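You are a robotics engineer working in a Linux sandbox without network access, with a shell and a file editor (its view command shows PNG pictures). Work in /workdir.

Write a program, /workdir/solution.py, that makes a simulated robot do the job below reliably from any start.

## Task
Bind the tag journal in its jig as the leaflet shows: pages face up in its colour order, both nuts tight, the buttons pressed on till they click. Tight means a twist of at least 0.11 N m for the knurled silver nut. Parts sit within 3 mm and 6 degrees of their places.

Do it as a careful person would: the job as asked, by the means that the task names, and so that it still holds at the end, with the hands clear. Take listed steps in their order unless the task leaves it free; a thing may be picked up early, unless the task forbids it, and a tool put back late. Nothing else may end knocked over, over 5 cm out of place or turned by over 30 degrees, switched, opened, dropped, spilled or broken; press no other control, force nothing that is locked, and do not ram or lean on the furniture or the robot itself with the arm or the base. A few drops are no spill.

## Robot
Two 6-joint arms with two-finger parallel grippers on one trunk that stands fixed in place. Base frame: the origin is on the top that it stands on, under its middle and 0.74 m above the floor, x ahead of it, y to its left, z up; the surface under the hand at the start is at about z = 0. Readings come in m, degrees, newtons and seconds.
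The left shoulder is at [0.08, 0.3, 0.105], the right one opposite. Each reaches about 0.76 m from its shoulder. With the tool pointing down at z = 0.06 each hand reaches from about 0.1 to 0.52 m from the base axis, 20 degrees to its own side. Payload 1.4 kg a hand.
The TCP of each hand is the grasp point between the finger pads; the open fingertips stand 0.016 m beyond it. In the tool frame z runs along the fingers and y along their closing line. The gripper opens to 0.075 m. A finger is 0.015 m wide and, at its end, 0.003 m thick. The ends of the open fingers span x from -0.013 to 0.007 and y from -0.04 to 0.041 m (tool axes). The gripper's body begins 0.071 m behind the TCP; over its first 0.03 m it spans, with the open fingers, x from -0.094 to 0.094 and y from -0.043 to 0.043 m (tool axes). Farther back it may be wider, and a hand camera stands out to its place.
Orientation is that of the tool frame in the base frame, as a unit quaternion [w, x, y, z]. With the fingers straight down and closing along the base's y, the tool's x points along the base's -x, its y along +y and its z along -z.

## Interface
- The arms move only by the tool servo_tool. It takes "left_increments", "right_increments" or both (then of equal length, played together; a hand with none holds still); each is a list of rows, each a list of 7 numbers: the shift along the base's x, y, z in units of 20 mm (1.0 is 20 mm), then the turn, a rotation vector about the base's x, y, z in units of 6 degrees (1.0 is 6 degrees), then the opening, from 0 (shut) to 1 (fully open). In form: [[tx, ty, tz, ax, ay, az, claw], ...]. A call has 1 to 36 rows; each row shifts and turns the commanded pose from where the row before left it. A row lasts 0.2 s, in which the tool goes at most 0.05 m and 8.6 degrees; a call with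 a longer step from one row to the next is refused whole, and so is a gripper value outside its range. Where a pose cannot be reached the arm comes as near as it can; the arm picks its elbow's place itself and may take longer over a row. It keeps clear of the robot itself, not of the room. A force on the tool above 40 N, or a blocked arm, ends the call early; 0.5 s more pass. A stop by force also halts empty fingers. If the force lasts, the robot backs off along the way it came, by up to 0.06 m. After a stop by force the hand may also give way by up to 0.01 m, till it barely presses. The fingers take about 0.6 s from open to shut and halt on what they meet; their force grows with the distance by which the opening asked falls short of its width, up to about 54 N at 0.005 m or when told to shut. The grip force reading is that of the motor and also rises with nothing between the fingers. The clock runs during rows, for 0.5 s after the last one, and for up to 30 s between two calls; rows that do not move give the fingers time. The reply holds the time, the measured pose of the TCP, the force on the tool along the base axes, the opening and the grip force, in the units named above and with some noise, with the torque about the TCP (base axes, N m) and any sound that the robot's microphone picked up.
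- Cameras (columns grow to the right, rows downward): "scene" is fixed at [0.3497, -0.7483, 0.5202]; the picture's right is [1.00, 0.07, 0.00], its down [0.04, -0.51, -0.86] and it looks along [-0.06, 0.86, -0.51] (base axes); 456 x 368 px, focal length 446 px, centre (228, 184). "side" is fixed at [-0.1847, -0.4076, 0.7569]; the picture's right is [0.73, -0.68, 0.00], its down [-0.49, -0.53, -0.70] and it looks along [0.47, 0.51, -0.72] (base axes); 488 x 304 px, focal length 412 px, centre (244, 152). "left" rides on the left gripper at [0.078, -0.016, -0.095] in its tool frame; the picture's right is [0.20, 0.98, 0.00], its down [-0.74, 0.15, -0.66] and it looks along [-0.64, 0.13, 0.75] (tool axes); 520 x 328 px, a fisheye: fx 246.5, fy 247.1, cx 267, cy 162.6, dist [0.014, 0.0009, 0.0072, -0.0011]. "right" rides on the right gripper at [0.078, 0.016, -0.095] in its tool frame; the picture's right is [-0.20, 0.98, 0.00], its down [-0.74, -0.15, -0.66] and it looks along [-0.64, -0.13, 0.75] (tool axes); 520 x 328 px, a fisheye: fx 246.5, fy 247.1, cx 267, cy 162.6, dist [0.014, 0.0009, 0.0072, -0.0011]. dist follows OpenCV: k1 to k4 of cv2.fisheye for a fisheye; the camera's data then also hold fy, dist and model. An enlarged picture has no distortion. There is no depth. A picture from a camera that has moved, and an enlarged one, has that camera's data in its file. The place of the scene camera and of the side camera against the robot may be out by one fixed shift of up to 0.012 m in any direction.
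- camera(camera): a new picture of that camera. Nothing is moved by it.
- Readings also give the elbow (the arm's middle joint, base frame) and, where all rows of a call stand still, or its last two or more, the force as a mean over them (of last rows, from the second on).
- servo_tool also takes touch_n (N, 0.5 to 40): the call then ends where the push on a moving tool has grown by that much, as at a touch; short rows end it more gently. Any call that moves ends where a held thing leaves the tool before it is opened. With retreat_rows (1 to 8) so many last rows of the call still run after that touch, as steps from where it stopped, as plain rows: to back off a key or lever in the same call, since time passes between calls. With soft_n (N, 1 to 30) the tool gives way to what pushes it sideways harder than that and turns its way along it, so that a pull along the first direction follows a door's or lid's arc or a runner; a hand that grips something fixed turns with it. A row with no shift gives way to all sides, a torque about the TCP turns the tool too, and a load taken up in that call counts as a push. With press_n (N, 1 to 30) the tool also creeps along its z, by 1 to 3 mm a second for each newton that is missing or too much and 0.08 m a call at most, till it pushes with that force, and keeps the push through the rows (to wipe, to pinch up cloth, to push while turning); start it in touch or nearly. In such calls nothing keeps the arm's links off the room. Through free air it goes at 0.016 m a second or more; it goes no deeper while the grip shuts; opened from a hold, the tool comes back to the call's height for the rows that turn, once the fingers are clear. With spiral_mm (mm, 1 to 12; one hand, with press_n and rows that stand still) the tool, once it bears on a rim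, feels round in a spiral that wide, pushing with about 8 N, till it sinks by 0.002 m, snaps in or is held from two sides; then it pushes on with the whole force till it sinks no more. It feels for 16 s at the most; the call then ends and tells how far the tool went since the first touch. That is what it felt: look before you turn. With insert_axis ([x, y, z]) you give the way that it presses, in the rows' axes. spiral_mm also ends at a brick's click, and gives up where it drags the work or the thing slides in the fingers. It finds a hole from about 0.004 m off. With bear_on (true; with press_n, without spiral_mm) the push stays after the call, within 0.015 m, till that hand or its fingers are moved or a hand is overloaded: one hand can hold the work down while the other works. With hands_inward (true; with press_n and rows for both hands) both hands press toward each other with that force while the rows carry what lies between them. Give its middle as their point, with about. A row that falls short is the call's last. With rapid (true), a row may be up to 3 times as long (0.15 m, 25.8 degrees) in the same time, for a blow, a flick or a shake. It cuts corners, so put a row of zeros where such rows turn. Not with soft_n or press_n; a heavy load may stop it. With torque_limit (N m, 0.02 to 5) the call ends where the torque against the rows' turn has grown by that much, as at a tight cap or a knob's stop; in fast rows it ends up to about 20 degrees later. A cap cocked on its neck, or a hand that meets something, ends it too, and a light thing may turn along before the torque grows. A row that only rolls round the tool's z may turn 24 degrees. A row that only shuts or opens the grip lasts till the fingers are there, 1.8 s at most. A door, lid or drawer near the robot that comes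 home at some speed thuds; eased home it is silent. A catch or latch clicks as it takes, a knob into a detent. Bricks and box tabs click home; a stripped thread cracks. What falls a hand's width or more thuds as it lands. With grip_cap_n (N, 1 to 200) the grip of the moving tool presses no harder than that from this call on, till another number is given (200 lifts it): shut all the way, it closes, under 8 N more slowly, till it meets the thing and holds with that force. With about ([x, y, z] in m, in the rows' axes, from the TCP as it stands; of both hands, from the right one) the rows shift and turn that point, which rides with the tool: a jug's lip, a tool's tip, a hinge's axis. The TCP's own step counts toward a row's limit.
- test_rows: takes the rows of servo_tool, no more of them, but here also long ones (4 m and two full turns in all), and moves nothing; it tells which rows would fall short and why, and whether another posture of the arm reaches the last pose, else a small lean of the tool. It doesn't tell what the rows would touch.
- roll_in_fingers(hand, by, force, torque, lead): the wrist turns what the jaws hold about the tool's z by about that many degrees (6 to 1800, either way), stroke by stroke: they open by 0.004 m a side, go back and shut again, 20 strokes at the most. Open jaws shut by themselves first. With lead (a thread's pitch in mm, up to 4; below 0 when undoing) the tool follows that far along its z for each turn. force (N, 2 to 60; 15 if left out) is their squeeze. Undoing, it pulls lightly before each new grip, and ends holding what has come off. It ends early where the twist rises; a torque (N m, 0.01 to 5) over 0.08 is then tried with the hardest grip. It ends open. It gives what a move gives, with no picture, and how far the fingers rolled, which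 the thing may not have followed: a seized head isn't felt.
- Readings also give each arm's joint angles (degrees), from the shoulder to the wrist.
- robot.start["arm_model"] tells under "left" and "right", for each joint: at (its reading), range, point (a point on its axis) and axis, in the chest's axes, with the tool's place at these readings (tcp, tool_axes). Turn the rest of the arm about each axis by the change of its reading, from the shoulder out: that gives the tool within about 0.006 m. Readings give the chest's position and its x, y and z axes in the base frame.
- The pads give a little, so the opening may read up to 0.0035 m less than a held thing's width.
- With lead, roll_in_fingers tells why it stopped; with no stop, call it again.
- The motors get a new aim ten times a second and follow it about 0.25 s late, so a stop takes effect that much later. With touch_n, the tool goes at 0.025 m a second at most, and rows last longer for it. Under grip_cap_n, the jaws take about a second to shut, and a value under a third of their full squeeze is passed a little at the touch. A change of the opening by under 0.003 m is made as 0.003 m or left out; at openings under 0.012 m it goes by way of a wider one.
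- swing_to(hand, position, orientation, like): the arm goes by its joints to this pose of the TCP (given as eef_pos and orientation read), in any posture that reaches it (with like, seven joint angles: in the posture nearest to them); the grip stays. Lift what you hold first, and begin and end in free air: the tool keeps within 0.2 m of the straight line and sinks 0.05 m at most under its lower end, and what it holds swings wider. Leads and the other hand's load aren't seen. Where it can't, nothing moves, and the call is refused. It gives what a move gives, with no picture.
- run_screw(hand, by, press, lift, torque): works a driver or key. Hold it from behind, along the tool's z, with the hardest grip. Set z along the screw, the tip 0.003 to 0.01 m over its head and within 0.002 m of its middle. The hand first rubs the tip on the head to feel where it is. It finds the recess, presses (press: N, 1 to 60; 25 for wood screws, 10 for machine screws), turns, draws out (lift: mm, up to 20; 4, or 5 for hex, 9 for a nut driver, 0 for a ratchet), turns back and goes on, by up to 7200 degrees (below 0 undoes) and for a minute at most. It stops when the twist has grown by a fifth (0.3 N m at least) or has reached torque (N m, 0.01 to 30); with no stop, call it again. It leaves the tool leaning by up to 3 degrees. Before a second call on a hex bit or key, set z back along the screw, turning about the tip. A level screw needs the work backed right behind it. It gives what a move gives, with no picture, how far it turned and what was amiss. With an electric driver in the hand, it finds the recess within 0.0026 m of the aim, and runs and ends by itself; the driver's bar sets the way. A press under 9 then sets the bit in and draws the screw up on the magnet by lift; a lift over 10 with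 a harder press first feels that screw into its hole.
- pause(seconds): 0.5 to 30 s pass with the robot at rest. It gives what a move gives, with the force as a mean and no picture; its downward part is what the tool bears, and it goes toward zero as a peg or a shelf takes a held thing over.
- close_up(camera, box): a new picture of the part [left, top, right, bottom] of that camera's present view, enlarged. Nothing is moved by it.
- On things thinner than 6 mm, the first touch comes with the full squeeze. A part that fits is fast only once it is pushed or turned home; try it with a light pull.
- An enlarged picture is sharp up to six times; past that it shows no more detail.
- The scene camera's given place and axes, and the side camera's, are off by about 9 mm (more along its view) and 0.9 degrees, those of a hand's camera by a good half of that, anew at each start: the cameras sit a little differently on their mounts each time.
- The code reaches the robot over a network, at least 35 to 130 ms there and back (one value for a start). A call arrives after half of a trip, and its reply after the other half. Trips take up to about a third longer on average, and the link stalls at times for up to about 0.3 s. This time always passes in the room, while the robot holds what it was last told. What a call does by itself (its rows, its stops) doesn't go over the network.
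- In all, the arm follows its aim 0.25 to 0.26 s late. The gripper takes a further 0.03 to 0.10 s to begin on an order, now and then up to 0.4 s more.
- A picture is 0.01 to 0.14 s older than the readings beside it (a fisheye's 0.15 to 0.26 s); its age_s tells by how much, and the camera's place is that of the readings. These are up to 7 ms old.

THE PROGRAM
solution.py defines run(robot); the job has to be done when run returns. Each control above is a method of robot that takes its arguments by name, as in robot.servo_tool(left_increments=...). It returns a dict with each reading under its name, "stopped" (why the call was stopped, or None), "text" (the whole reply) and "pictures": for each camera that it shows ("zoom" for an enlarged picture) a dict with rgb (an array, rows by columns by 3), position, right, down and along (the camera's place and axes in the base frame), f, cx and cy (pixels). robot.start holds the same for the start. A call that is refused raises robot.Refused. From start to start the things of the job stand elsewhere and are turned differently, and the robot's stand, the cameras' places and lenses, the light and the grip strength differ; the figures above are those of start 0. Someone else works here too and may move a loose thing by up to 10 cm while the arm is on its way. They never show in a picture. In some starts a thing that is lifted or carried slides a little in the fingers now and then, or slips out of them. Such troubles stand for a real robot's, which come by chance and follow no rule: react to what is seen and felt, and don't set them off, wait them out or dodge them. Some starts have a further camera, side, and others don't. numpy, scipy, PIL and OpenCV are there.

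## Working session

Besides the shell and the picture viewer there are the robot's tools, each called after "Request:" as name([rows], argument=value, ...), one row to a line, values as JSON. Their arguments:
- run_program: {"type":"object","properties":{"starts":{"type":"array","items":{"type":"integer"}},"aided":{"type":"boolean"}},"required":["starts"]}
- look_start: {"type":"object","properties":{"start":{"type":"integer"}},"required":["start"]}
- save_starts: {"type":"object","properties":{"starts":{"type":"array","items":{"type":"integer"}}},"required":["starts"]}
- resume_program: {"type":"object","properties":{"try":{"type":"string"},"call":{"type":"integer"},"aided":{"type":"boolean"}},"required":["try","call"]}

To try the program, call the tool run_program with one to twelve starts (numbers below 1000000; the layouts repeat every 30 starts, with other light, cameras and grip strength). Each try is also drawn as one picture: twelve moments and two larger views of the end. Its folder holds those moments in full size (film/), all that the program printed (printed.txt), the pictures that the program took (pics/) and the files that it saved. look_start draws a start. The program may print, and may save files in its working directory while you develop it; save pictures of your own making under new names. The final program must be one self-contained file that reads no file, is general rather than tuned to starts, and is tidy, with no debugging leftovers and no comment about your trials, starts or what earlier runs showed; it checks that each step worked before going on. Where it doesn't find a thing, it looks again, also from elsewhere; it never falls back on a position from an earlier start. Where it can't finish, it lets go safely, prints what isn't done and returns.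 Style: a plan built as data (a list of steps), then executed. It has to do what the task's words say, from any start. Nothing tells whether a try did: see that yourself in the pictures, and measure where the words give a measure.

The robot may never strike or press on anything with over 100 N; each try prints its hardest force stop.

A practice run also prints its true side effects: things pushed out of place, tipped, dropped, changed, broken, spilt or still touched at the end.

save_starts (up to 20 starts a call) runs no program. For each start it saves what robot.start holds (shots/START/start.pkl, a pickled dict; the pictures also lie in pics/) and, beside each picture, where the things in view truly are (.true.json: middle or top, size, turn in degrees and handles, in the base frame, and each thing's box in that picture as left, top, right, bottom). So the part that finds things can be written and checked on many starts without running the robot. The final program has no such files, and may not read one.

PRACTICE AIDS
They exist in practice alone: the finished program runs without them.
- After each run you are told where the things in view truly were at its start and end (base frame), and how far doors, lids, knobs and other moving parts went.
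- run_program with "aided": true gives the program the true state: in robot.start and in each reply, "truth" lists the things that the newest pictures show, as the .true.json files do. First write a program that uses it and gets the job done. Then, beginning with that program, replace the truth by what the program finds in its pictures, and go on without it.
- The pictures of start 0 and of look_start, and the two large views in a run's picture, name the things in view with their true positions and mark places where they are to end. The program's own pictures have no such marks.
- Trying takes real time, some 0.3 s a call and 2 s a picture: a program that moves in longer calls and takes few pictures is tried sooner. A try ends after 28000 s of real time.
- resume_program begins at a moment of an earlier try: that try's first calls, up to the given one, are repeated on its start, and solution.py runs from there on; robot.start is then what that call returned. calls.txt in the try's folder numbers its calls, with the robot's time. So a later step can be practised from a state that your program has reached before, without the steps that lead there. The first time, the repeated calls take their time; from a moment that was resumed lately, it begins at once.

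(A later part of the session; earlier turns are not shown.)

```bash
cd /workdir && cat src/e_arm.py src/d_belief.py
```

```text
# ---------------------------------------------------------------- one arm

FULL_OPENING, HARDEST_GRIP = 75 * MM, 200
FINGERTIPS, PAD = np.array([(-4.8, 0, 16), (7, 0, 16)]) * MM, np.array([1, 0, 13.5]) * MM
CLEAR_HEIGHT = 82 * MM                          # of the lowest point of a hand and its load, on the way
ROW_UNITS = np.array([20 * MM] * 3 + [6 * DEG] * 3)
WRIST_FRICTION = 0.06                           # N m
FAST, SLOW, CREEP = 28 * MM, 6 * MM, 1 * MM     # way per row


def line(a, b, spacing, turning=8.4 * DEG):
    """Evenly spaced poses after a, up to b."""
    step = between(a, b)
    count = int(np.ceil(max(np.linalg.norm(step[:3]) / spacing, np.linalg.norm(step[3:]) / turning, 1)))
    return [nudged(a, step * k / count) for k in range(1, count + 1)]


class Arm:
    """One arm with its gripper and camera. Goals are true poses of the tool."""

    def __init__(self, robot, side, belief):
        self.robot, self.side, self.sense = robot, side, 1 if side == "left" else -1
        self.chain = Chain(robot.start["arm_model"][side], np.array(robot.start["chest position"]))
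        self.body, self.balls = body_shape(self.sense), hand_balls(self.sense)
        self.lens = Picture(robot.start["pictures"][side])
        self.reply, self.clicks = robot.start, 0
        self.claw, self.span, self.held = 1.0, 0.0, None
        self.aim, self.drift = self._reported(), np.zeros(6)
        self.geometry = Geometry(self.chain, belief, self.aim, self.lens.read)

    # -------- sensing

    def reading(self, name):
        return self.reply[f"{self.side}_{name}"]

    def _reported(self):
        return pose(self.reading("eef_pos"), Rotation.from_quat(np.roll(self.reading("orientation"), -1)).as_matrix())

    @property
    def tool(self):
        return self.geometry.tool

    @property
    def thrust(self):
        """The upward force on the tool."""
        return self.reply.get(f"{self.side}_mean force", self.reading("force"))[2]

    @property
    def twist(self):
        """The torque against a clockwise turn of the tool."""
        return self.reading("moment")[2] - WRIST_FRICTION

    def grips(self, thing):
        """Whether the fingers have closed squarely on the thing."""
        return -4.5 * MM < self.span - thing.kind.width < 3 * MM

    @property
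    def lost_hold(self):
        return self.held and (self.reading("opening") < 0.55 * self.span or "left the tool" in self.reply["text"])

    def _ask(self, control, **arguments):
        try:
            reply = control(**arguments)
        except self.robot.Refused as refusal:
            raise Trouble(f"the robot refused: {refusal}") from refusal
        self.clicks += any(sound in str(reply.get("heard")) for sound in ("snap", "click"))
        return reply

    def picture(self, box=None):
        """A new picture from the hand's camera, or of a box in its view."""
        if box:
            picture = Picture(self._ask(self.robot.close_up, camera=self.side, box=box)["pictures"]["zoom"])
        else:
            picture = Picture(self._ask(self.robot.camera, camera=self.side)["pictures"][self.side])
        self.geometry.follow(picture.read @ inverse(self.geometry.drawn_mount))
        self.drift = between(self._reported(), self.geometry.read)
        return picture

    # -------- reach

    def _room(self, read):
        """About how far the hand is from the robot's body."""
        return (self.body.distance(apply(read, self.balls[:, :3])) - self.balls[:, 3]).min()

    def _leeway(self, read):
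        """How far the arm is from its joints' ends and from the robot's body; a millimetre counts as a degree."""
        return min(self.chain.slack(read), (self._room(read) / MM + 6) * DEG)

    def clears_body(self, goal):
        """Whether the robot lets the hand go to the goal and a little beyond; it is asked where that is in doubt."""
        if self._room(goal) > 40 * MM:
            return True
        way = self._way(raised(goal, 50 * MM))
        end = self.geometry.reading_for(goal)
        round_it = [shifted(end, axis * 6 * MM) for axis in (EZ, EX, EY, -EX, -EY, -EZ)]
        rows = self._rows(way[::-1][::1 + len(way) // 8][::-1] + round_it)
        return "robot's body" not in self._ask(self.robot.test_rows, **rows)["text"]

    def slack(self, goal):
        rough = self._leeway(goal)
        return self._leeway(self.geometry.reading_for(goal, rounds=1)) if -10 * DEG < rough < 40 * DEG else rough

    def easy_heading(self, place):
        """The heading with which the hand's roll is in the middle of its range at that place."""
        x, y, _ = self.chain.points[0] - place
        return np.arctan2(y, x)

    def _eased(self, read):
        """The pose, rolled and leant as little as is needed to keep within the arm's leeway."""
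        read = self.chain.unrolled(read, 2.5 * DEG)
        axis = unit(np.cross(EZ, read[:3, 3] - self.chain.points[0]))
        leant = (nudged(read, np.r_[0, 0, 0, axis * angle * DEG]) for angle in sorted(range(-50, 51, 2), key=abs))
        return next((T for T in leant if self._leeway(T) > 2 * DEG), read)

    def _skirting(self, path, room):
        """The path, bowed sideways as little as is needed to leave the robot's body that much room."""
        shares, best = np.sqrt(1 - np.linspace(-1, 1, len(path)) ** 2), (-np.inf, path)
        for x, y in np.vstack([(0, 0)] + [ring(0, 0, size * MM, 12) for size in (25, 50, 80, 120)]):
            if best[0] < room:
                bowed = [shifted(T, share * np.array([x, y, 0])) for T, share in zip(path, shares)]
                best = max(best, (min(map(self._room, bowed[1:-1]), default=room), bowed), key=lambda entry: entry[0])
        return best[1]

    def lowest(self, T):
        """The height of the lowest point of the fingers and of what they hold, with the tool at T."""
        load = [apply(self.held.local, self.held.shape.corners)] if self.held else []
        return apply(T, np.vstack([FINGERTIPS] + load))[:, 2].min()

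    def above(self, T, height):
        return raised(T, max(0.0, height - self.lowest(T)))

    # -------- moving

    def _rows(self, path):
        steps = (between(a, b) / ROW_UNITS for a, b in zip([self.aim] + path, path))
        return {f"{self.side}_increments": [step.tolist() + [self.claw] for step in steps]}

    def _servo(self, path, **options):
        """Commands these poses, one a row. Tells whether nothing ended that early."""
        for first in range(0, len(path), 36):
            part = path[first:first + 36]
            self.reply = self._ask(self.robot.servo_tool, **self._rows(part), **options)
            self.geometry.follow(nudged(self._reported(), self.drift))
            cut_short = bool(self.reply["stopped"]) or "out of reach" in self.reply["text"]
            self.aim = self.geometry.read if cut_short else part[-1]
            if self.lost_hold:
                raise Trouble(f"the {self.held.name} slipped out of the fingers")
            if cut_short:
                return False
        return True

    def follow(self, goals, speed=SLOW, **options):
        """Goes through the goals, whatever it touches, and comes to rest. It leans to those that are too far."""
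        path = [self.aim]
        for read in map(self.geometry.reading_for, goals):
            reachable = self.chain.slack(read) > -1 * DEG
            path += line(path[-1], read if reachable else self._eased(read), speed)
        return self._servo(path[1:] + path[-1:] * 2, **options)

    def _allow_for_lag(self):
        """Half of what the arm stays off its command in free air is made up for in the next move."""
        self.aim = nudged(self.aim, between(self.aim, self.geometry.read) / 2)

    def glide(self, *goals, speed=SLOW):
        """Goes through the goals in free air."""
        self.follow(goals, speed)
        self._allow_for_lag()

    def push(self, over, step):
        """Goes or presses down by a short step, steering back over that pose."""
        way = 0.6 * between(self.tool, over)
        way[2] = -step
        path = line(self.aim, nudged(self.aim, way), CREEP)
        self._servo(path + path[-1:] * 2)

    def progress(self, stroke):
        """The number of the stroke's pose that is turned most nearly like the tool."""
        return int(np.argmin([np.linalg.norm(between(T, self.tool)[3:]) for T in stroke]))

    def wind(self, stroke, resistance):
        """Turns through a stroke and yields the twists felt: in one go while it runs free, else bit by bit."""
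        here, free = 0, False
        while here < len(stroke) - 1:
            if free:
                finished = self.follow(stroke[here + 1:], torque_limit=resistance)
                here, free = len(stroke) if finished else max(here, self.progress(stroke)), False
            else:
                self.follow(stroke[here + 1:here + 4])
                here, free = here + 3, self.twist < 0.7 * resistance
            yield self.twist

    def _way(self, goal, room=20 * MM):
        """The path up, across above everything, and down to the goal or the nearest lean that reaches it."""
        up, over = (self.geometry.reading_for(self.above(T, CLEAR_HEIGHT)) for T in (self.tool, goal))
        start, finish = (self.chain.joints_for(self._eased(T)) for T in (up, over))
        across = [self.above(self.chain.forward(joints)[0], min(self.lowest(up), self.lowest(over)))
                  for joints in np.linspace(start, finish, 2 + int(np.abs(finish - start).max() / (6 * DEG)))]
        across = self._skirting(across, room)
        end, path = self.geometry.reading_for(goal), [self.aim]
        for T in line(self.aim, up, FAST / 2) + across + [over] + line(over, end, FAST / 2) + [end] * 2:
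            path += line(path[-1], self._eased(T), FAST)
        return path[1:]

    def travel(self, goal):
        for allowed, room in ((6, 20), (9, 35), (14, 55)):
            arrived = self._servo(self._way(goal, room * MM))
            if arrived and within(self.aim, self.geometry.read, allowed * MM, 0.7 * allowed * DEG):
                self._allow_for_lag()
                return
            self._servo([self.aim] * 3)
            self.aim = self.geometry.read
        raise Trouble(f"the {self.side} arm did not get where it was to go")

    def open(self, width=FULL_OPENING):
        claw = float(min(width / FULL_OPENING, 1.0))
        if claw != self.claw:
            self.claw = claw
            self._servo([self.aim] * 3)

    def grip(self, force):
        self.claw = 0.0
        self._servo([self.aim] * 5, grip_cap_n=force)
        self.span = self.reading("opening")


# ---------------------------------------------------------------- what is known, and how well

class Belief:
    """One Kalman filter over the errors of both arms' geometry and of all things' poses.

    Each owner has a block of the state and a method correct(step). A linear function of the
    state is given as its slopes: a list of (owner, matrix).
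    """

    def __init__(self):
        self.covariance = np.zeros((0, 0))
        self.blocks = {}

    def renew(self, owner, covariance, kept=0.0):
        """Keeps only that share of the owner's error, and adds a fresh one."""
        if owner not in self.blocks:
            self.blocks[owner] = len(self.covariance) + np.arange(len(covariance))
            self.covariance = np.pad(self.covariance, (0, len(covariance)))
        block = self.blocks[owner]
        self.covariance[:, block] *= kept
        self.covariance.T[:, block] *= kept
        self.covariance[np.ix_(block, block)] += covariance

    def recast(self, owner, slopes):
        """The owner's error is from now on this function of the state."""
        change = np.eye(len(self.covariance))
        change[self.blocks[owner]] = self._matrix(slopes)
        self.covariance = change @ self.covariance @ change.T

    def drop(self, owner):
        block = self.blocks.pop(owner)
        self.covariance = np.delete(np.delete(self.covariance, block, 0), block, 1)
        self.blocks = {other: rows - len(block) * (rows > block[0]) for other, rows in self.blocks.items()}

    def _matrix(self, slopes):
        matrix = np.zeros((len(slopes[0][1]), len(self.covariance)))
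        for owner, slope in slopes:
            matrix[:, self.blocks[owner]] += slope
        return matrix

    def doubt(self, slopes):
        matrix = self._matrix(slopes)
        return matrix @ self.covariance @ matrix.T

    def surprise(self, slopes, residual, noise):
        return residual @ np.linalg.solve(self.doubt(slopes) + noise, residual)

    def learn(self, slopes, residual, noise):
        matrix = self._matrix(slopes)
        gain = np.linalg.solve(self.doubt(slopes) + noise, matrix @ self.covariance).T
        rest = np.eye(len(gain)) - gain @ matrix
        self.covariance = rest @ self.covariance @ rest.T + gain @ noise @ gain.T
        for owner, block in self.blocks.items():
            owner.correct(gain[block] @ residual)


def through(matrix, slopes):
    return [(owner, matrix @ slope) for owner, slope in slopes]


class Geometry:
    """Where an arm's tool and camera truly are, given the pose that its motors report."""

    OFFSET, PLAY, SAG, FOOT, MOUNT = (slice(6 * i, 6 * i + 6) for i in range(5))
    PLAY_SIZE = np.array([0.05, 0.07, 0.08, 0.12, 0.12, 0.12]) * DEG

    def __init__(self, chain, belief, read, camera):
        self.chain, self.belief = chain, belief
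        self.offset, self.play = np.zeros(6), np.zeros(6)
        self.sag = np.array([0, 0.04, 0.1, 0.45, 0.3, 0]) * DEG
        self.foot = pose(chain.points[0])
        self.drawn_mount = self.mount = inverse(read) @ camera
        self.read, self.joints = read, chain.joints_for(read)
        lens = rotated(self.mount[:3, :3])
        belief.renew(self, block_diag(
            np.diag(np.array([0.7, 0.7, 1, 1.6, 1.8, 1.8]) * DEG) ** 2,
            np.diag(self.PLAY_SIZE) ** 2,
            np.diag(np.array([0, 0.1, 0.2, 0.4, 0.4, 0]) * DEG) ** 2,
            spread(4 * MM, 0.7 * DEG),
            lens @ spread(np.array([3.5, 3.5, 7]) * MM, 0.4 * DEG) @ lens.T))

    def correct(self, step):
        self.offset += step[self.OFFSET]
        self.play += step[self.PLAY]
        self.sag += step[self.SAG]
        self.foot = nudged(self.foot, step[self.FOOT])
        self.mount = nudged(self.mount, step[self.MOUNT])

    def follow(self, read):
        """Takes a new reading. The farther the joints have gone, the less is known of their play."""
        joints = self.chain.joints_for(read)
        kept = np.ones(30)
        kept[self.PLAY] = np.exp(-np.linalg.norm(joints - self.joints) / (25 * DEG))
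        self.play *= kept[self.PLAY]
        self.belief.renew(self, np.diag((1 - kept ** 2) * np.tile(self.PLAY_SIZE, 5) ** 2), kept)
        self.read, self.joints = read, joints

    def _true(self, joints):
        loads = self.chain.forward(joints)[2]
        T, slopes, _ = self.chain.forward(joints + self.offset + self.play + self.sag * loads)
        T = self.foot @ shifted(T, -self.chain.points[0])
        return T, np.hstack([slopes, slopes, slopes * loads, carried(T[:3, 3] - self.foot[:3, 3]), np.zeros((6, 6))])

    @property
    def tool(self):
        return self._true(self.joints)[0]

    @property
    def camera(self):
        return self.tool @ self.mount

    def slopes(self, place):
        """Of the pose of something that the tool carries at this place."""
        tool, matrix = self._true(self.joints)
        return [(self, carried(place - tool[:3, 3]) @ matrix)]

    def camera_slopes(self, place):
        """Of the pose of something that is fixed to the camera at this place."""
        tool, matrix = self.tool, np.zeros((6, 30))
        matrix[:, self.MOUNT] = carried(place - (tool @ self.mount)[:3, 3]) @ rotated(tool[:3, :3])
        return self.slopes(place) + [(self, matrix)]

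    def reading_for(self, goal, rounds=3):
        """The pose that the motors report when the tool truly is at the goal."""
        read = goal
        for _ in range(rounds):
            read = nudged(read, between(self._true(self.chain.joints_for(read))[0], goal))
        return read
```

```bash
cd /workdir && cat src/f_bench.py
```

```text
# ---------------------------------------------------------------- the things on the bench

class Thing:
    """Something that has been seen. Its pose is kept in the tool's frame while an arm holds it."""

    def __init__(self, name, shape, local=np.eye(4), holder=None):
        self.name, self.shape, self.local, self.holder = name, shape, local, holder
        self.levelled, self.fitted, self.votes = False, False, Counter({name: 0.5})

    def correct(self, step):
        self.local = nudged(self.local, step)

    @property
    def kind(self):
        return PARTS[self.name].kind

    @property
    def round(self):
        return self.shape.symmetry == 0

    @property
    def small(self):
        return self.shape.symmetry != 1

    @property
    def loose(self):
        return not (self.holder or self.fitted)

    @property
    def pose(self):
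        return self.holder.tool @ self.local if self.holder else self.local

    @property
    def middle(self):
        return apply(self.pose, self.shape.middle)

    @property
    def corners(self):
        return apply(self.pose, self.shape.corners)

    def slopes(self):
        if not self.holder:
            return [(self, np.eye(6))]
        return self.holder.geometry.slopes(self.pose[:3, 3]) + [(self, rotated(self.holder.tool[:3, :3]))]

    def judge(self, colour):
        """One view can deceive, so all views of a plate have a say in which of its family it is."""
        self.votes.update({name: 1 if name in DULL else 3 for name, part in PARTS.items()
                           if part.kind in self.kind.family and looks_like(name, colour)})
        self.name = max(self.votes, key=self.votes.get)
        self.shape = self.kind.shape

    def gap(self, points):
        """How far the points are from the thing's outline, seen from above it."""
        flat, corners = apply(inverse(self.pose), points)[..., :2], self.shape.corners[:, :2]
        return np.linalg.norm(flat - flat.clip(corners.min(0), corners.max(0)), axis=-1)


# How far a thing may have moved since it was last seen: not at all, or hardly, a little and much.
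UNMOVED = [np.zeros((6, 6))]
MOVED = [spread(0.15 * MM, 0.3 * DEG), spread(1.5 * MM, 3 * DEG), spread(4 * MM, 10 * DEG)]
FAIR_MATCH = 0.62


class Bench:
    """Keeps track of the parts with the hands' cameras."""

    def __init__(self, robot):
        self.belief = Belief()
        self.arms = [Arm(robot, side, self.belief) for side in ("left", "right")]
        self.things, self.stands, self.lost, self.fingers = [], [], {}, {}
        for arm in self.arms:
            self.fingers[arm] = Thing("fingers", fingers_shape(FULL_OPENING), holder=arm)
            self.belief.renew(self.fingers[arm], spread(0.2 * MM, 0.3 * DEG))

    def named(self, name):
        return [thing for thing in self.things if thing.name == name]

    @property
    def jig(self):
        return self.named("jig")[0]

    def park(self, arm):
        if arm.tool[1, 3] * arm.sense < 0.42 or arm.tool[2, 3] < 0.11:
            arm.travel(pose((0.27, 0.46 * arm.sense, 0.125), hand_down(120 * DEG * arm.sense)))

    def make_way_for(self, arm):
        self.park(self.arms[arm is self.arms[0]])

    # -------- bookkeeping

    def add(self, name, T, covariance, arm):
        """Notes a part that the arm's camera sees at the pose T."""
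        thing = Thing(name, PARTS[name].kind.shape, T)
        self.things.append(thing)
        self.belief.renew(thing, covariance)
        self.belief.recast(thing, thing.slopes() + arm.geometry.camera_slopes(T[:3, 3]))
        return thing

    def forget(self, thing):
        self.hand_over(thing, None)
        self.lost[thing.name] = thing.middle
        self.things.remove(thing)
        self.belief.drop(thing)

    def doubt(self, suspect):
        """Forgets the loose things that are suspect, so that they are looked for afresh."""
        for thing in [thing for thing in self.things if thing.loose and thing.name != "jig" and suspect(thing)]:
            self.forget(thing)

    def hand_over(self, thing, holder):
        """From now on the thing goes with that arm's tool, or, with None, stays where it is."""
        T, slopes = thing.pose, thing.slopes()
        if thing.holder:
            thing.holder.held = None
        if holder:
            holder.held = thing
            slopes = through(rotated(holder.tool[:3, :3].T),
                             slopes + through(-np.eye(6), holder.geometry.slopes(T[:3, 3])))
        thing.holder, thing.local, thing.levelled = holder, inverse(holder.tool) @ T if holder else T, False
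        self.belief.recast(thing, slopes)

    def attach(self, thing, base, place, covariance):
        """From now on the thing is taken to sit at that place on the base, give or take."""
        thing.local, thing.fitted = base.pose @ place, True
        self.belief.renew(thing, covariance)
        self.belief.recast(thing, thing.slopes() + through(carried(base.pose[:3, :3] @ place[:3, 3]), base.slopes()))

    def unsettle(self, thing, covariance):
        self.belief.renew(thing, covariance, kept=1.0)

    # -------- measuring

    def view(self, arm, picture, subject=None):
        blockers = [(fingers_shape(arm.reading("opening")), arm.tool)]
        blockers += [(thing.shape, thing.pose) for thing in self.things if thing is not subject and not thing.loose]
        if not subject or subject.name not in ("jig", "posts"):
            blockers += [(JIG.shape, jig.pose) for jig in self.named("jig")]
        return View(picture, arm.geometry.camera, blockers)

    def zoom(self, arm, points, margin=8):
        """An enlarged picture of the part of the camera's view in which the points lie."""
        pixels = arm.lens.project(apply(inverse(arm.geometry.camera), points)).clip(20, arm.lens.size - 20)
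        middle, half = (pixels.min(0) + pixels.max(0)) / 2, np.maximum(np.ptp(pixels, axis=0) / 2 + margin, 36)
        return arm.picture(np.clip([middle - half, middle + half], 0, arm.lens.size).astype(int).ravel().tolist())

    def observe(self, arm, picture, thing, moves=UNMOVED, least=FAIR_MATCH, share=0.1):
        """Learns from the thing's edges in the picture. Tells if it is there; None if it is out of view."""
        view, place = self.view(arm, picture, thing), thing.pose[:3, 3]
        slopes = thing.slopes() + through(-np.eye(6), arm.geometry.camera_slopes(place))
        sight = place - view.eye
        pixel = np.linalg.norm(sight) / picture.focal[0]
        floor = spread(0.1 * MM + 0.7 * pixel, 2.5 * DEG) if thing.round else spread(0.06 * MM + 0.25 * pixel, 0.1 * DEG)
        floor[:3, :3] += np.outer(sight, sight) * (0.001 + np.sqrt(floor[0, 0]) / np.ptp(thing.shape.corners[:, 1])) ** 2
        best, top_merit = None, 0.0
        for rank, move in enumerate(moves):
            sighting = view.fit(thing.shape, thing.pose, 2 * (self.belief.doubt(slopes) + floor + move))
            if sighting is None or sighting.share < share:
                if rank == 0:
                    return None
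                continue
            share = max(share, 0.7 * sighting.share)
            sizes, ways = np.linalg.eigh(sighting.information)
            root = (ways * np.sqrt(sizes.clip(1e-3))).T
            residual = root @ between(thing.pose, sighting.pose) + np.linalg.solve(root.T, sighting.pull)
            noise = np.eye(6) + root @ floor @ root.T
            surprise = self.belief.surprise(through(root, slopes), residual, noise + root @ move @ root.T)
            merit = sighting.quality - 0.04 * rank - 0.003 * surprise
            if sighting.quality > least + 0.05 * rank and surprise < 50 and merit > top_merit:
                best, top_merit = (rank, through(root, slopes), residual, noise), merit
            if top_merit > 0.88 and surprise < 15:
                break
        if best is None:
            return False
        self.unsettle(thing, moves[best[0]])
        self.belief.learn(*best[1:])
        if thing.loose and (best[0] or not thing.levelled):
            self._level(thing)
        if thing.loose and thing.kind in (PAGE, SPACER, BAR):
            thing.judge(own_colour(view, thing.kind, thing.pose))
        return True

    def _level(self, thing):
        """Takes the thing to lie flat on one of the bench's levels, once only one of them suits it."""
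        slopes, noise = [(thing, np.eye(6)[2:5])], spread(0.4 * MM, 0.15 * DEG)[2:5, 2:5]
        levels = [JIG_TOP] if thing.name == "jig" else [TABLE_TOP, BOARD_TOP] + [STAND_TOP] * (not thing.round)
        residuals = [np.r_[level - thing.pose[2, 3], np.cross(thing.pose[:3, 2], EZ)[:2]] for level in levels]
        surprises = np.array([self.belief.surprise(slopes, residual, noise) for residual in residuals])
        thing.levelled = surprises.min() < 12 and np.sum(surprises < surprises.min() + 12) == 1
        if thing.levelled:
            self.belief.learn(slopes, residuals[surprises.argmin()], noise)

    def look(self, arm):
        """A wide picture, from which the fingers and the flat things near by are measured again."""
        picture = arm.picture()
        if arm.claw == 1:
            self.observe(arm, picture, self.fingers[arm], least=0.8, share=0.35)
        for thing in self.things:
            if thing.loose and not thing.round and np.linalg.norm(thing.middle - picture.read[:3, 3]) < 0.33:
                self.observe(arm, picture, thing, least=0.8, share=0.6)
        return picture

    def check(self, arm, thing, least=FAIR_MATCH):
        """Looks closely at a thing and tells whether it is there; follows it if it has moved a little."""
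        return bool(self.observe(arm, self.zoom(arm, thing.corners, margin=14), thing, MOVED, least))


# ---------------------------------------------------------------- searching

# Places from which an arm looks round: x, y to its own side, heading of the camera's side, lean.
FIRST_LOOKS = [(0.30, 0.24, 90, 0), (0.30, 0.11, 90, 0), (0.27, -0.01, 90, 10), (0.17, 0.13, 170, 0),
               (0.30, 0.37, 90, 0)]
FURTHER_LOOKS = [(0.30, 0.42, 180, 0), (0.28, 0.52, 270, 0), (0.40, 0.52, 210, 12), (0.40, 0.40, 240, 12),
                 (0.40, 0.28, 60, -12), (0.40, 0.16, 60, -12), (0.40, 0.08, 120, 12), (0.24, 0.22, 180, 0),
                 (0.08, 0.16, 60, 0), (0.08, 0.16, 120, 0), (0.24, 0.52, 210, 0), (0.08, 0.52, 150, -12),
                 (0.08, 0.52, 330, 0)]
LOOK_HEIGHT = 0.12


def lookout(arm, x, y, heading, lean):
    return pose((x, y * arm.sense, LOOK_HEIGHT), hand_down(heading * DEG * arm.sense, lean * DEG))


def tipped(guesses, *angles):
    """The guesses, tipped about their middles by each of the angles and to all sides."""
    return [(kind, swung(apply(T, kind.shape.middle), (x, y, 0)) @ T) for kind, T in guesses for angle in angles
            for x, y in ring(0, 0, angle * DEG, 1 + round(11 * abs(np.sin(angle * DEG)) ** 0.5))]


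def deepened(covariance, sight, share):
    """The covariance with more doubt along the line of sight."""
    return covariance + np.pad(np.outer(sight, sight), (0, 3)) * share ** 2


def small_attempts(kinds, spot, eye, depth_doubt):
    """For round parts seen at a spot: lying flat, there or beside it, or aslant, or on their rim or face."""
    flat = [(kind, pose(spot - kind.shape.middle)) for kind in kinds]
    nuts, buttons = ([guess for guess in flat if (guess[0] is NUT) == wanted] for wanted in (True, False))
    turned = nuts + [(kind, T @ flat_pose(0, 0, 0, yaw * DEG)) for kind, T in buttons for yaw in (0, 10, 20)]
    beside = [(kind, shifted(T, (x, y, 0))) for kind, T in turned for x, y in ring(0, 0, 0.45 * kind.width, 5)]
    level, anyhow = (deepened(spread(4 * MM, np.array(angles) * DEG), spot - eye, depth_doubt)
                     for angles in ((5, 5, 3), (12, 12, 12)))
    return [(turned, level), (beside, level), (tipped(nuts, 40, 88) + tipped(buttons, 22), anyhow),
            (tipped(buttons, 55, 90, 125, 155, 180), anyhow)]


def own_colour(view, kind, T):
    """The colour that a part at T shows, or None.

    From the side only a nut is known, by the gleam of its facets; a button's back has to show its dark hole.
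    """
    eye = apply(inverse(T), view.eye)
    if kind.shape.sidelong(eye):
        side = np.array([[(x, y, z) for z in (3, 5.5, 8)] for x, y in ring(0, 0, 8, 48) if unit(eye[:2]) @ (x, y) > 3])
        shades = sampled(view.picture.rgb, view.project(apply(T, side * MM))).astype(float)
        striped = shades.mean(1).std(0).mean() > 20 + 4 * shades.std(1).mean()
        return np.median(shades, axis=(0, 1)) if kind is NUT and striped else None
    colour = view.colour(apply(T, kind.face * (1, 1, eye[2] > 0)), 0.3 if kind is PAGE else 1.0)
    if colour is None or eye[2] > 0 or kind in REVERSIBLE:
        return colour
    hole = view.colour(apply(T, band(1.2, 0)))
    return colour if hole is not None and hole.max() < 0.8 * colour.max() + 15 else None


def convincing(view, kind, sighting):
    """Whether enough of the kind's edges are matched. Seen edge on, a flat part matches any straight line."""
    shape, eye = kind.shape, apply(inverse(sighting.pose), view.eye)
    if sighting.share < 0.55 or apply(sighting.pose, shape.middle)[2] < -12 * MM:
        return False
    if shape.symmetry == 0:
        return sighting.quality > (0.68 if shape.sidelong(eye) else 0.76)
    return abs(unit(eye - shape.middle)[2]) > 0.3 and sighting.quality > (0.76 if shape.symmetry == 1 else 0.81)


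def recognise(view, attempts, names):
    """Name, pose and covariance of the part that fits best in the first attempt in which one fits.

    An attempt is a list of (kind, pose) guesses and their covariance.
    """
    for guesses, covariance in attempts:
        found = []
        for kind, T in guesses:
            sighting = view.fit(kind.shape, T, covariance)
            if sighting and convincing(view, kind, sighting):
                colour = own_colour(view, kind, sighting.pose)
                found += [(sighting.quality, name, sighting.pose, covariance / 4) for name in names
                          if PARTS[name].kind is kind and looks_like(name, colour)]
        if found:
            return max(found, key=lambda entry: entry[0])[1:]
    return None


class Scout:
    """Finds the parts that are missing."""

    def __init__(self, bench):
        self.bench, self.dead_ends = bench, []

    def missing(self):
        return [name for name, part in PARTS.items() if len(self.bench.named(name)) < part.count]

    def _taken(self, place, family, thorough):
        """Whether a known thing accounts for what is seen at a place; a lost one may lie on top of others."""
        if any(LEAFLET.distance(apply(inverse(jig.pose), place * (1, 1, 0) + 10 * MM * EZ)) < -5 * MM
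               for jig in self.bench.named("jig")):
            return True
        if thorough:
            return any(thing.kind in family and (thing.loose or thing.round)
                       and np.linalg.norm(thing.middle - place) < 14 * MM for thing in self.bench.things)
        return any(thing.gap(place) < 4 * MM for thing in self.bench.things if not thing.holder)

    def _known(self, view, name, T):
        """Whether a known part of that name lies uncovered in the line of sight to the one seen at T."""
        sight = unit(apply(T, PARTS[name].kind.shape.middle) - view.eye)
        return any(np.linalg.norm(np.cross(sight, thing.middle - view.eye)) < 9 * MM
                   and view.sees(apply(thing.pose, thing.kind.face + EZ * MM)).mean() > 0.5
                   for thing in self.bench.named(name))

    def _identify(self, arm, attempts):
        """Enlarges a spot and notes the missing part that is there, if there is one."""
        picture = self.bench.zoom(arm, np.vstack([apply(T, kind.shape.corners) for kind, T in attempts[0][0]]))
        view = self.bench.view(arm, picture)
        best = recognise(view, attempts, self.missing())
        if best is None or self._known(view, *best[:2]):
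            return False
        self.bench.observe(arm, picture, self.bench.add(*best, arm))
        return True

    def _seek_flat(self, arm, picture, family, kinds, thorough):
        covariance = spread(np.array([3, 3, 7]) * MM, np.array([7, 7, 3] if thorough else [2, 2, 3]) * DEG)
        view, hints, middle = self.bench.view(arm, picture), [], kinds[0].shape.middle
        for level in JIG_TOP + np.array([0, 18, 36] if thorough else [0]) * MM:
            for T in view.flat_candidates(kinds[0], level):
                place = apply(T, middle)
                if np.linalg.norm(place - view.eye) < 0.35 and not self._taken(place, family, thorough):
                    hints += [view.fit(kind.shape, T, covariance) for kind in kinds]
        hints = [hint for hint in hints if hint and hint.share > 0.6 and hint.quality > (0.5 if thorough else 0.7)]
        tried = []
        for hint in sorted(hints, key=lambda hint: -hint.quality):
            T = arm.geometry.camera @ inverse(view.camera) @ hint.pose
            colour = view.colour(apply(hint.pose, kinds[0].face))
            fresh = not any(within(T, other, 2 * MM, 3 * DEG) for other in tried)
            wanted = any(hint.quality > 0.7 or looks_like(name, colour)
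                         for name in self.missing() if PARTS[name].kind in kinds)
            if fresh and wanted and len(tried) < 8 and not self._taken(apply(T, middle), family, thorough):
                flat = [(kind, T) for kind in kinds]
                anyhow = deepened(spread(4 * MM, 10 * DEG), apply(T, middle) - view.eye, 0.05)
                self._identify(arm, [(flat, covariance)] + [(tipped(flat, 22, 45, 75), anyhow)] * thorough)
                tried.append(T)

    def _seek_small(self, arm, picture, family, kinds, thorough):
        view = self.bench.view(arm, picture)
        spots = [spot for spot in view.small_candidates(BOARD_TOP + 3 * MM)
                 if np.linalg.norm(spot - view.eye) < 0.3 and not self._taken(spot, family, thorough)
                 and sum(np.linalg.norm(spot - tried) < 12 * MM for tried in self.dead_ends) < 3]
        spots.sort(key=lambda spot: any(shape.distance(apply(inverse(T), spot)) < 10 * MM for shape, T in self.bench.stands))
        for spot in spots[:8 if thorough else 5]:
            attempts = small_attempts(kinds, spot, view.eye, 0.08 if thorough else 0.03)
            wanted = any(PARTS[name].kind in kinds for name in self.missing())
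            if wanted and not self._taken(spot, family, thorough) and not self._identify(arm, attempts):
                self.dead_ends.append(spot)

    def _seek_on_posts(self, arm):
        """Tries whether a missing flat part hangs on the posts or leans on their tips."""
        kinds = {PARTS[name].kind for name in self.missing()} & {PAGE, COVER, SPACER, BAR}
        for jig in self.bench.named("jig"):
            guesses = [(kind, jig.pose @ pose(EZ * height * MM, turn(-EY * pitch * DEG))) for kind in kinds
                       for height in (THREAD_FOOT - 2, POST_HEIGHT) for pitch in (0, 7, 14, 21)]
            if guesses and np.linalg.norm(jig.pose[:3, 3] - arm.tool[:3, 3]) < 0.16:
                self._identify(arm, [(guesses, spread(3 * MM, 4 * DEG))])

    def _seek(self, arm, T, thorough=False):
        """Looks for all that is missing, with the tool at T or as near to it as it gets."""
        self.bench.make_way_for(arm)
        with suppress(Trouble):
            arm.travel(T)
        arm.open()
        picture = self.bench.look(arm)
        if thorough:
            self._seek_on_posts(arm)
        for family in FAMILIES:
            kinds = [kind for kind in family if any(PARTS[name].kind is kind for name in self.missing())]
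            if kinds:
                (self._seek_small if NUT in family else self._seek_flat)(arm, picture, family, kinds, thorough)

    def survey(self):
        bench = self.bench
        for arm, place in itertools.product(bench.arms, FIRST_LOOKS):
            self._seek(arm, lookout(arm, *place))
        for arm, place in itertools.product(bench.arms[::-1], FURTHER_LOOKS):
            if self.missing():
                self._seek(arm, lookout(arm, *place))
        self.find("jig").shape = FRAME
        for name in PARTS:
            if PARTS[name].kind is PAGE:
                self.find(name)
        bench.stands = [(TAG_STANDS if thing.shape.symmetry == 1 else STRIP_STAND, raised(thing.pose, STAND_TOP - thing.pose[2, 3]))
                        for thing in bench.things if not thing.round and thing.name != "jig" and thing.pose[2, 3] > JIG_TOP]

    def _lookouts(self, place):
        """Arms and poses from which to search: round the place first, then everywhere."""
        general = [(arm, lookout(arm, *spot)) for arm in self.bench.arms for spot in FIRST_LOOKS + FURTHER_LOOKS]
        if place is None:
            return general
        near = [(arm, arm.above(arm.tool, CLEAR_HEIGHT)) for arm in self.bench.arms
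                if np.linalg.norm(arm.tool[:2, 3] - place[:2]) < 0.1]
        arm = self.bench.arms[int(place[1] < 0)]
        foot = arm.chain.points[0]
        for angle, back in ((0, 40), (85, 80), (-85, 80), (0, 130), (0, -50)):
            rotation = hand_down(arm.easy_heading(place) + angle * DEG)
            span = (place + rotation[:, 0] * back * MM - foot)[:2]
            position = foot[:2] + unit(span) * np.clip(np.linalg.norm(span), 0.18, 0.42)
            if position[0] > 0.14:
                near.append((arm, pose((*position, LOOK_HEIGHT), rotation)))
        return near + sorted(general, key=lambda entry: np.linalg.norm(apply(entry[1], -0.06 * EX) - place))

    def _urgency(self, thing):
        """Of like parts, one that lies on the jig comes first, then one that has strayed from its stand."""
        strayed = not any(within(T, thing.pose, 20 * MM, np.inf) for _, T in self.bench.stands)
        return self.bench.jig.gap(thing.middle) == 0, strayed, thing.pose[1, 3]

    def find(self, name):
        """A loose part of that name. If there is none, it may have been mistaken for a like one."""
        self.dead_ends = []
        for arm, T in self._lookouts(self.bench.lost.get(name)):
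            if name in self.missing():
                self._seek(arm, T, thorough=True)
        known = [thing for thing in self.bench.named(name) if thing.loose]
        if not known:
            self.bench.doubt(lambda thing: thing.kind in PARTS[name].kind.family)
            raise Trouble(f"no {name} is to be seen")
        return max(known, key=self._urgency)
```

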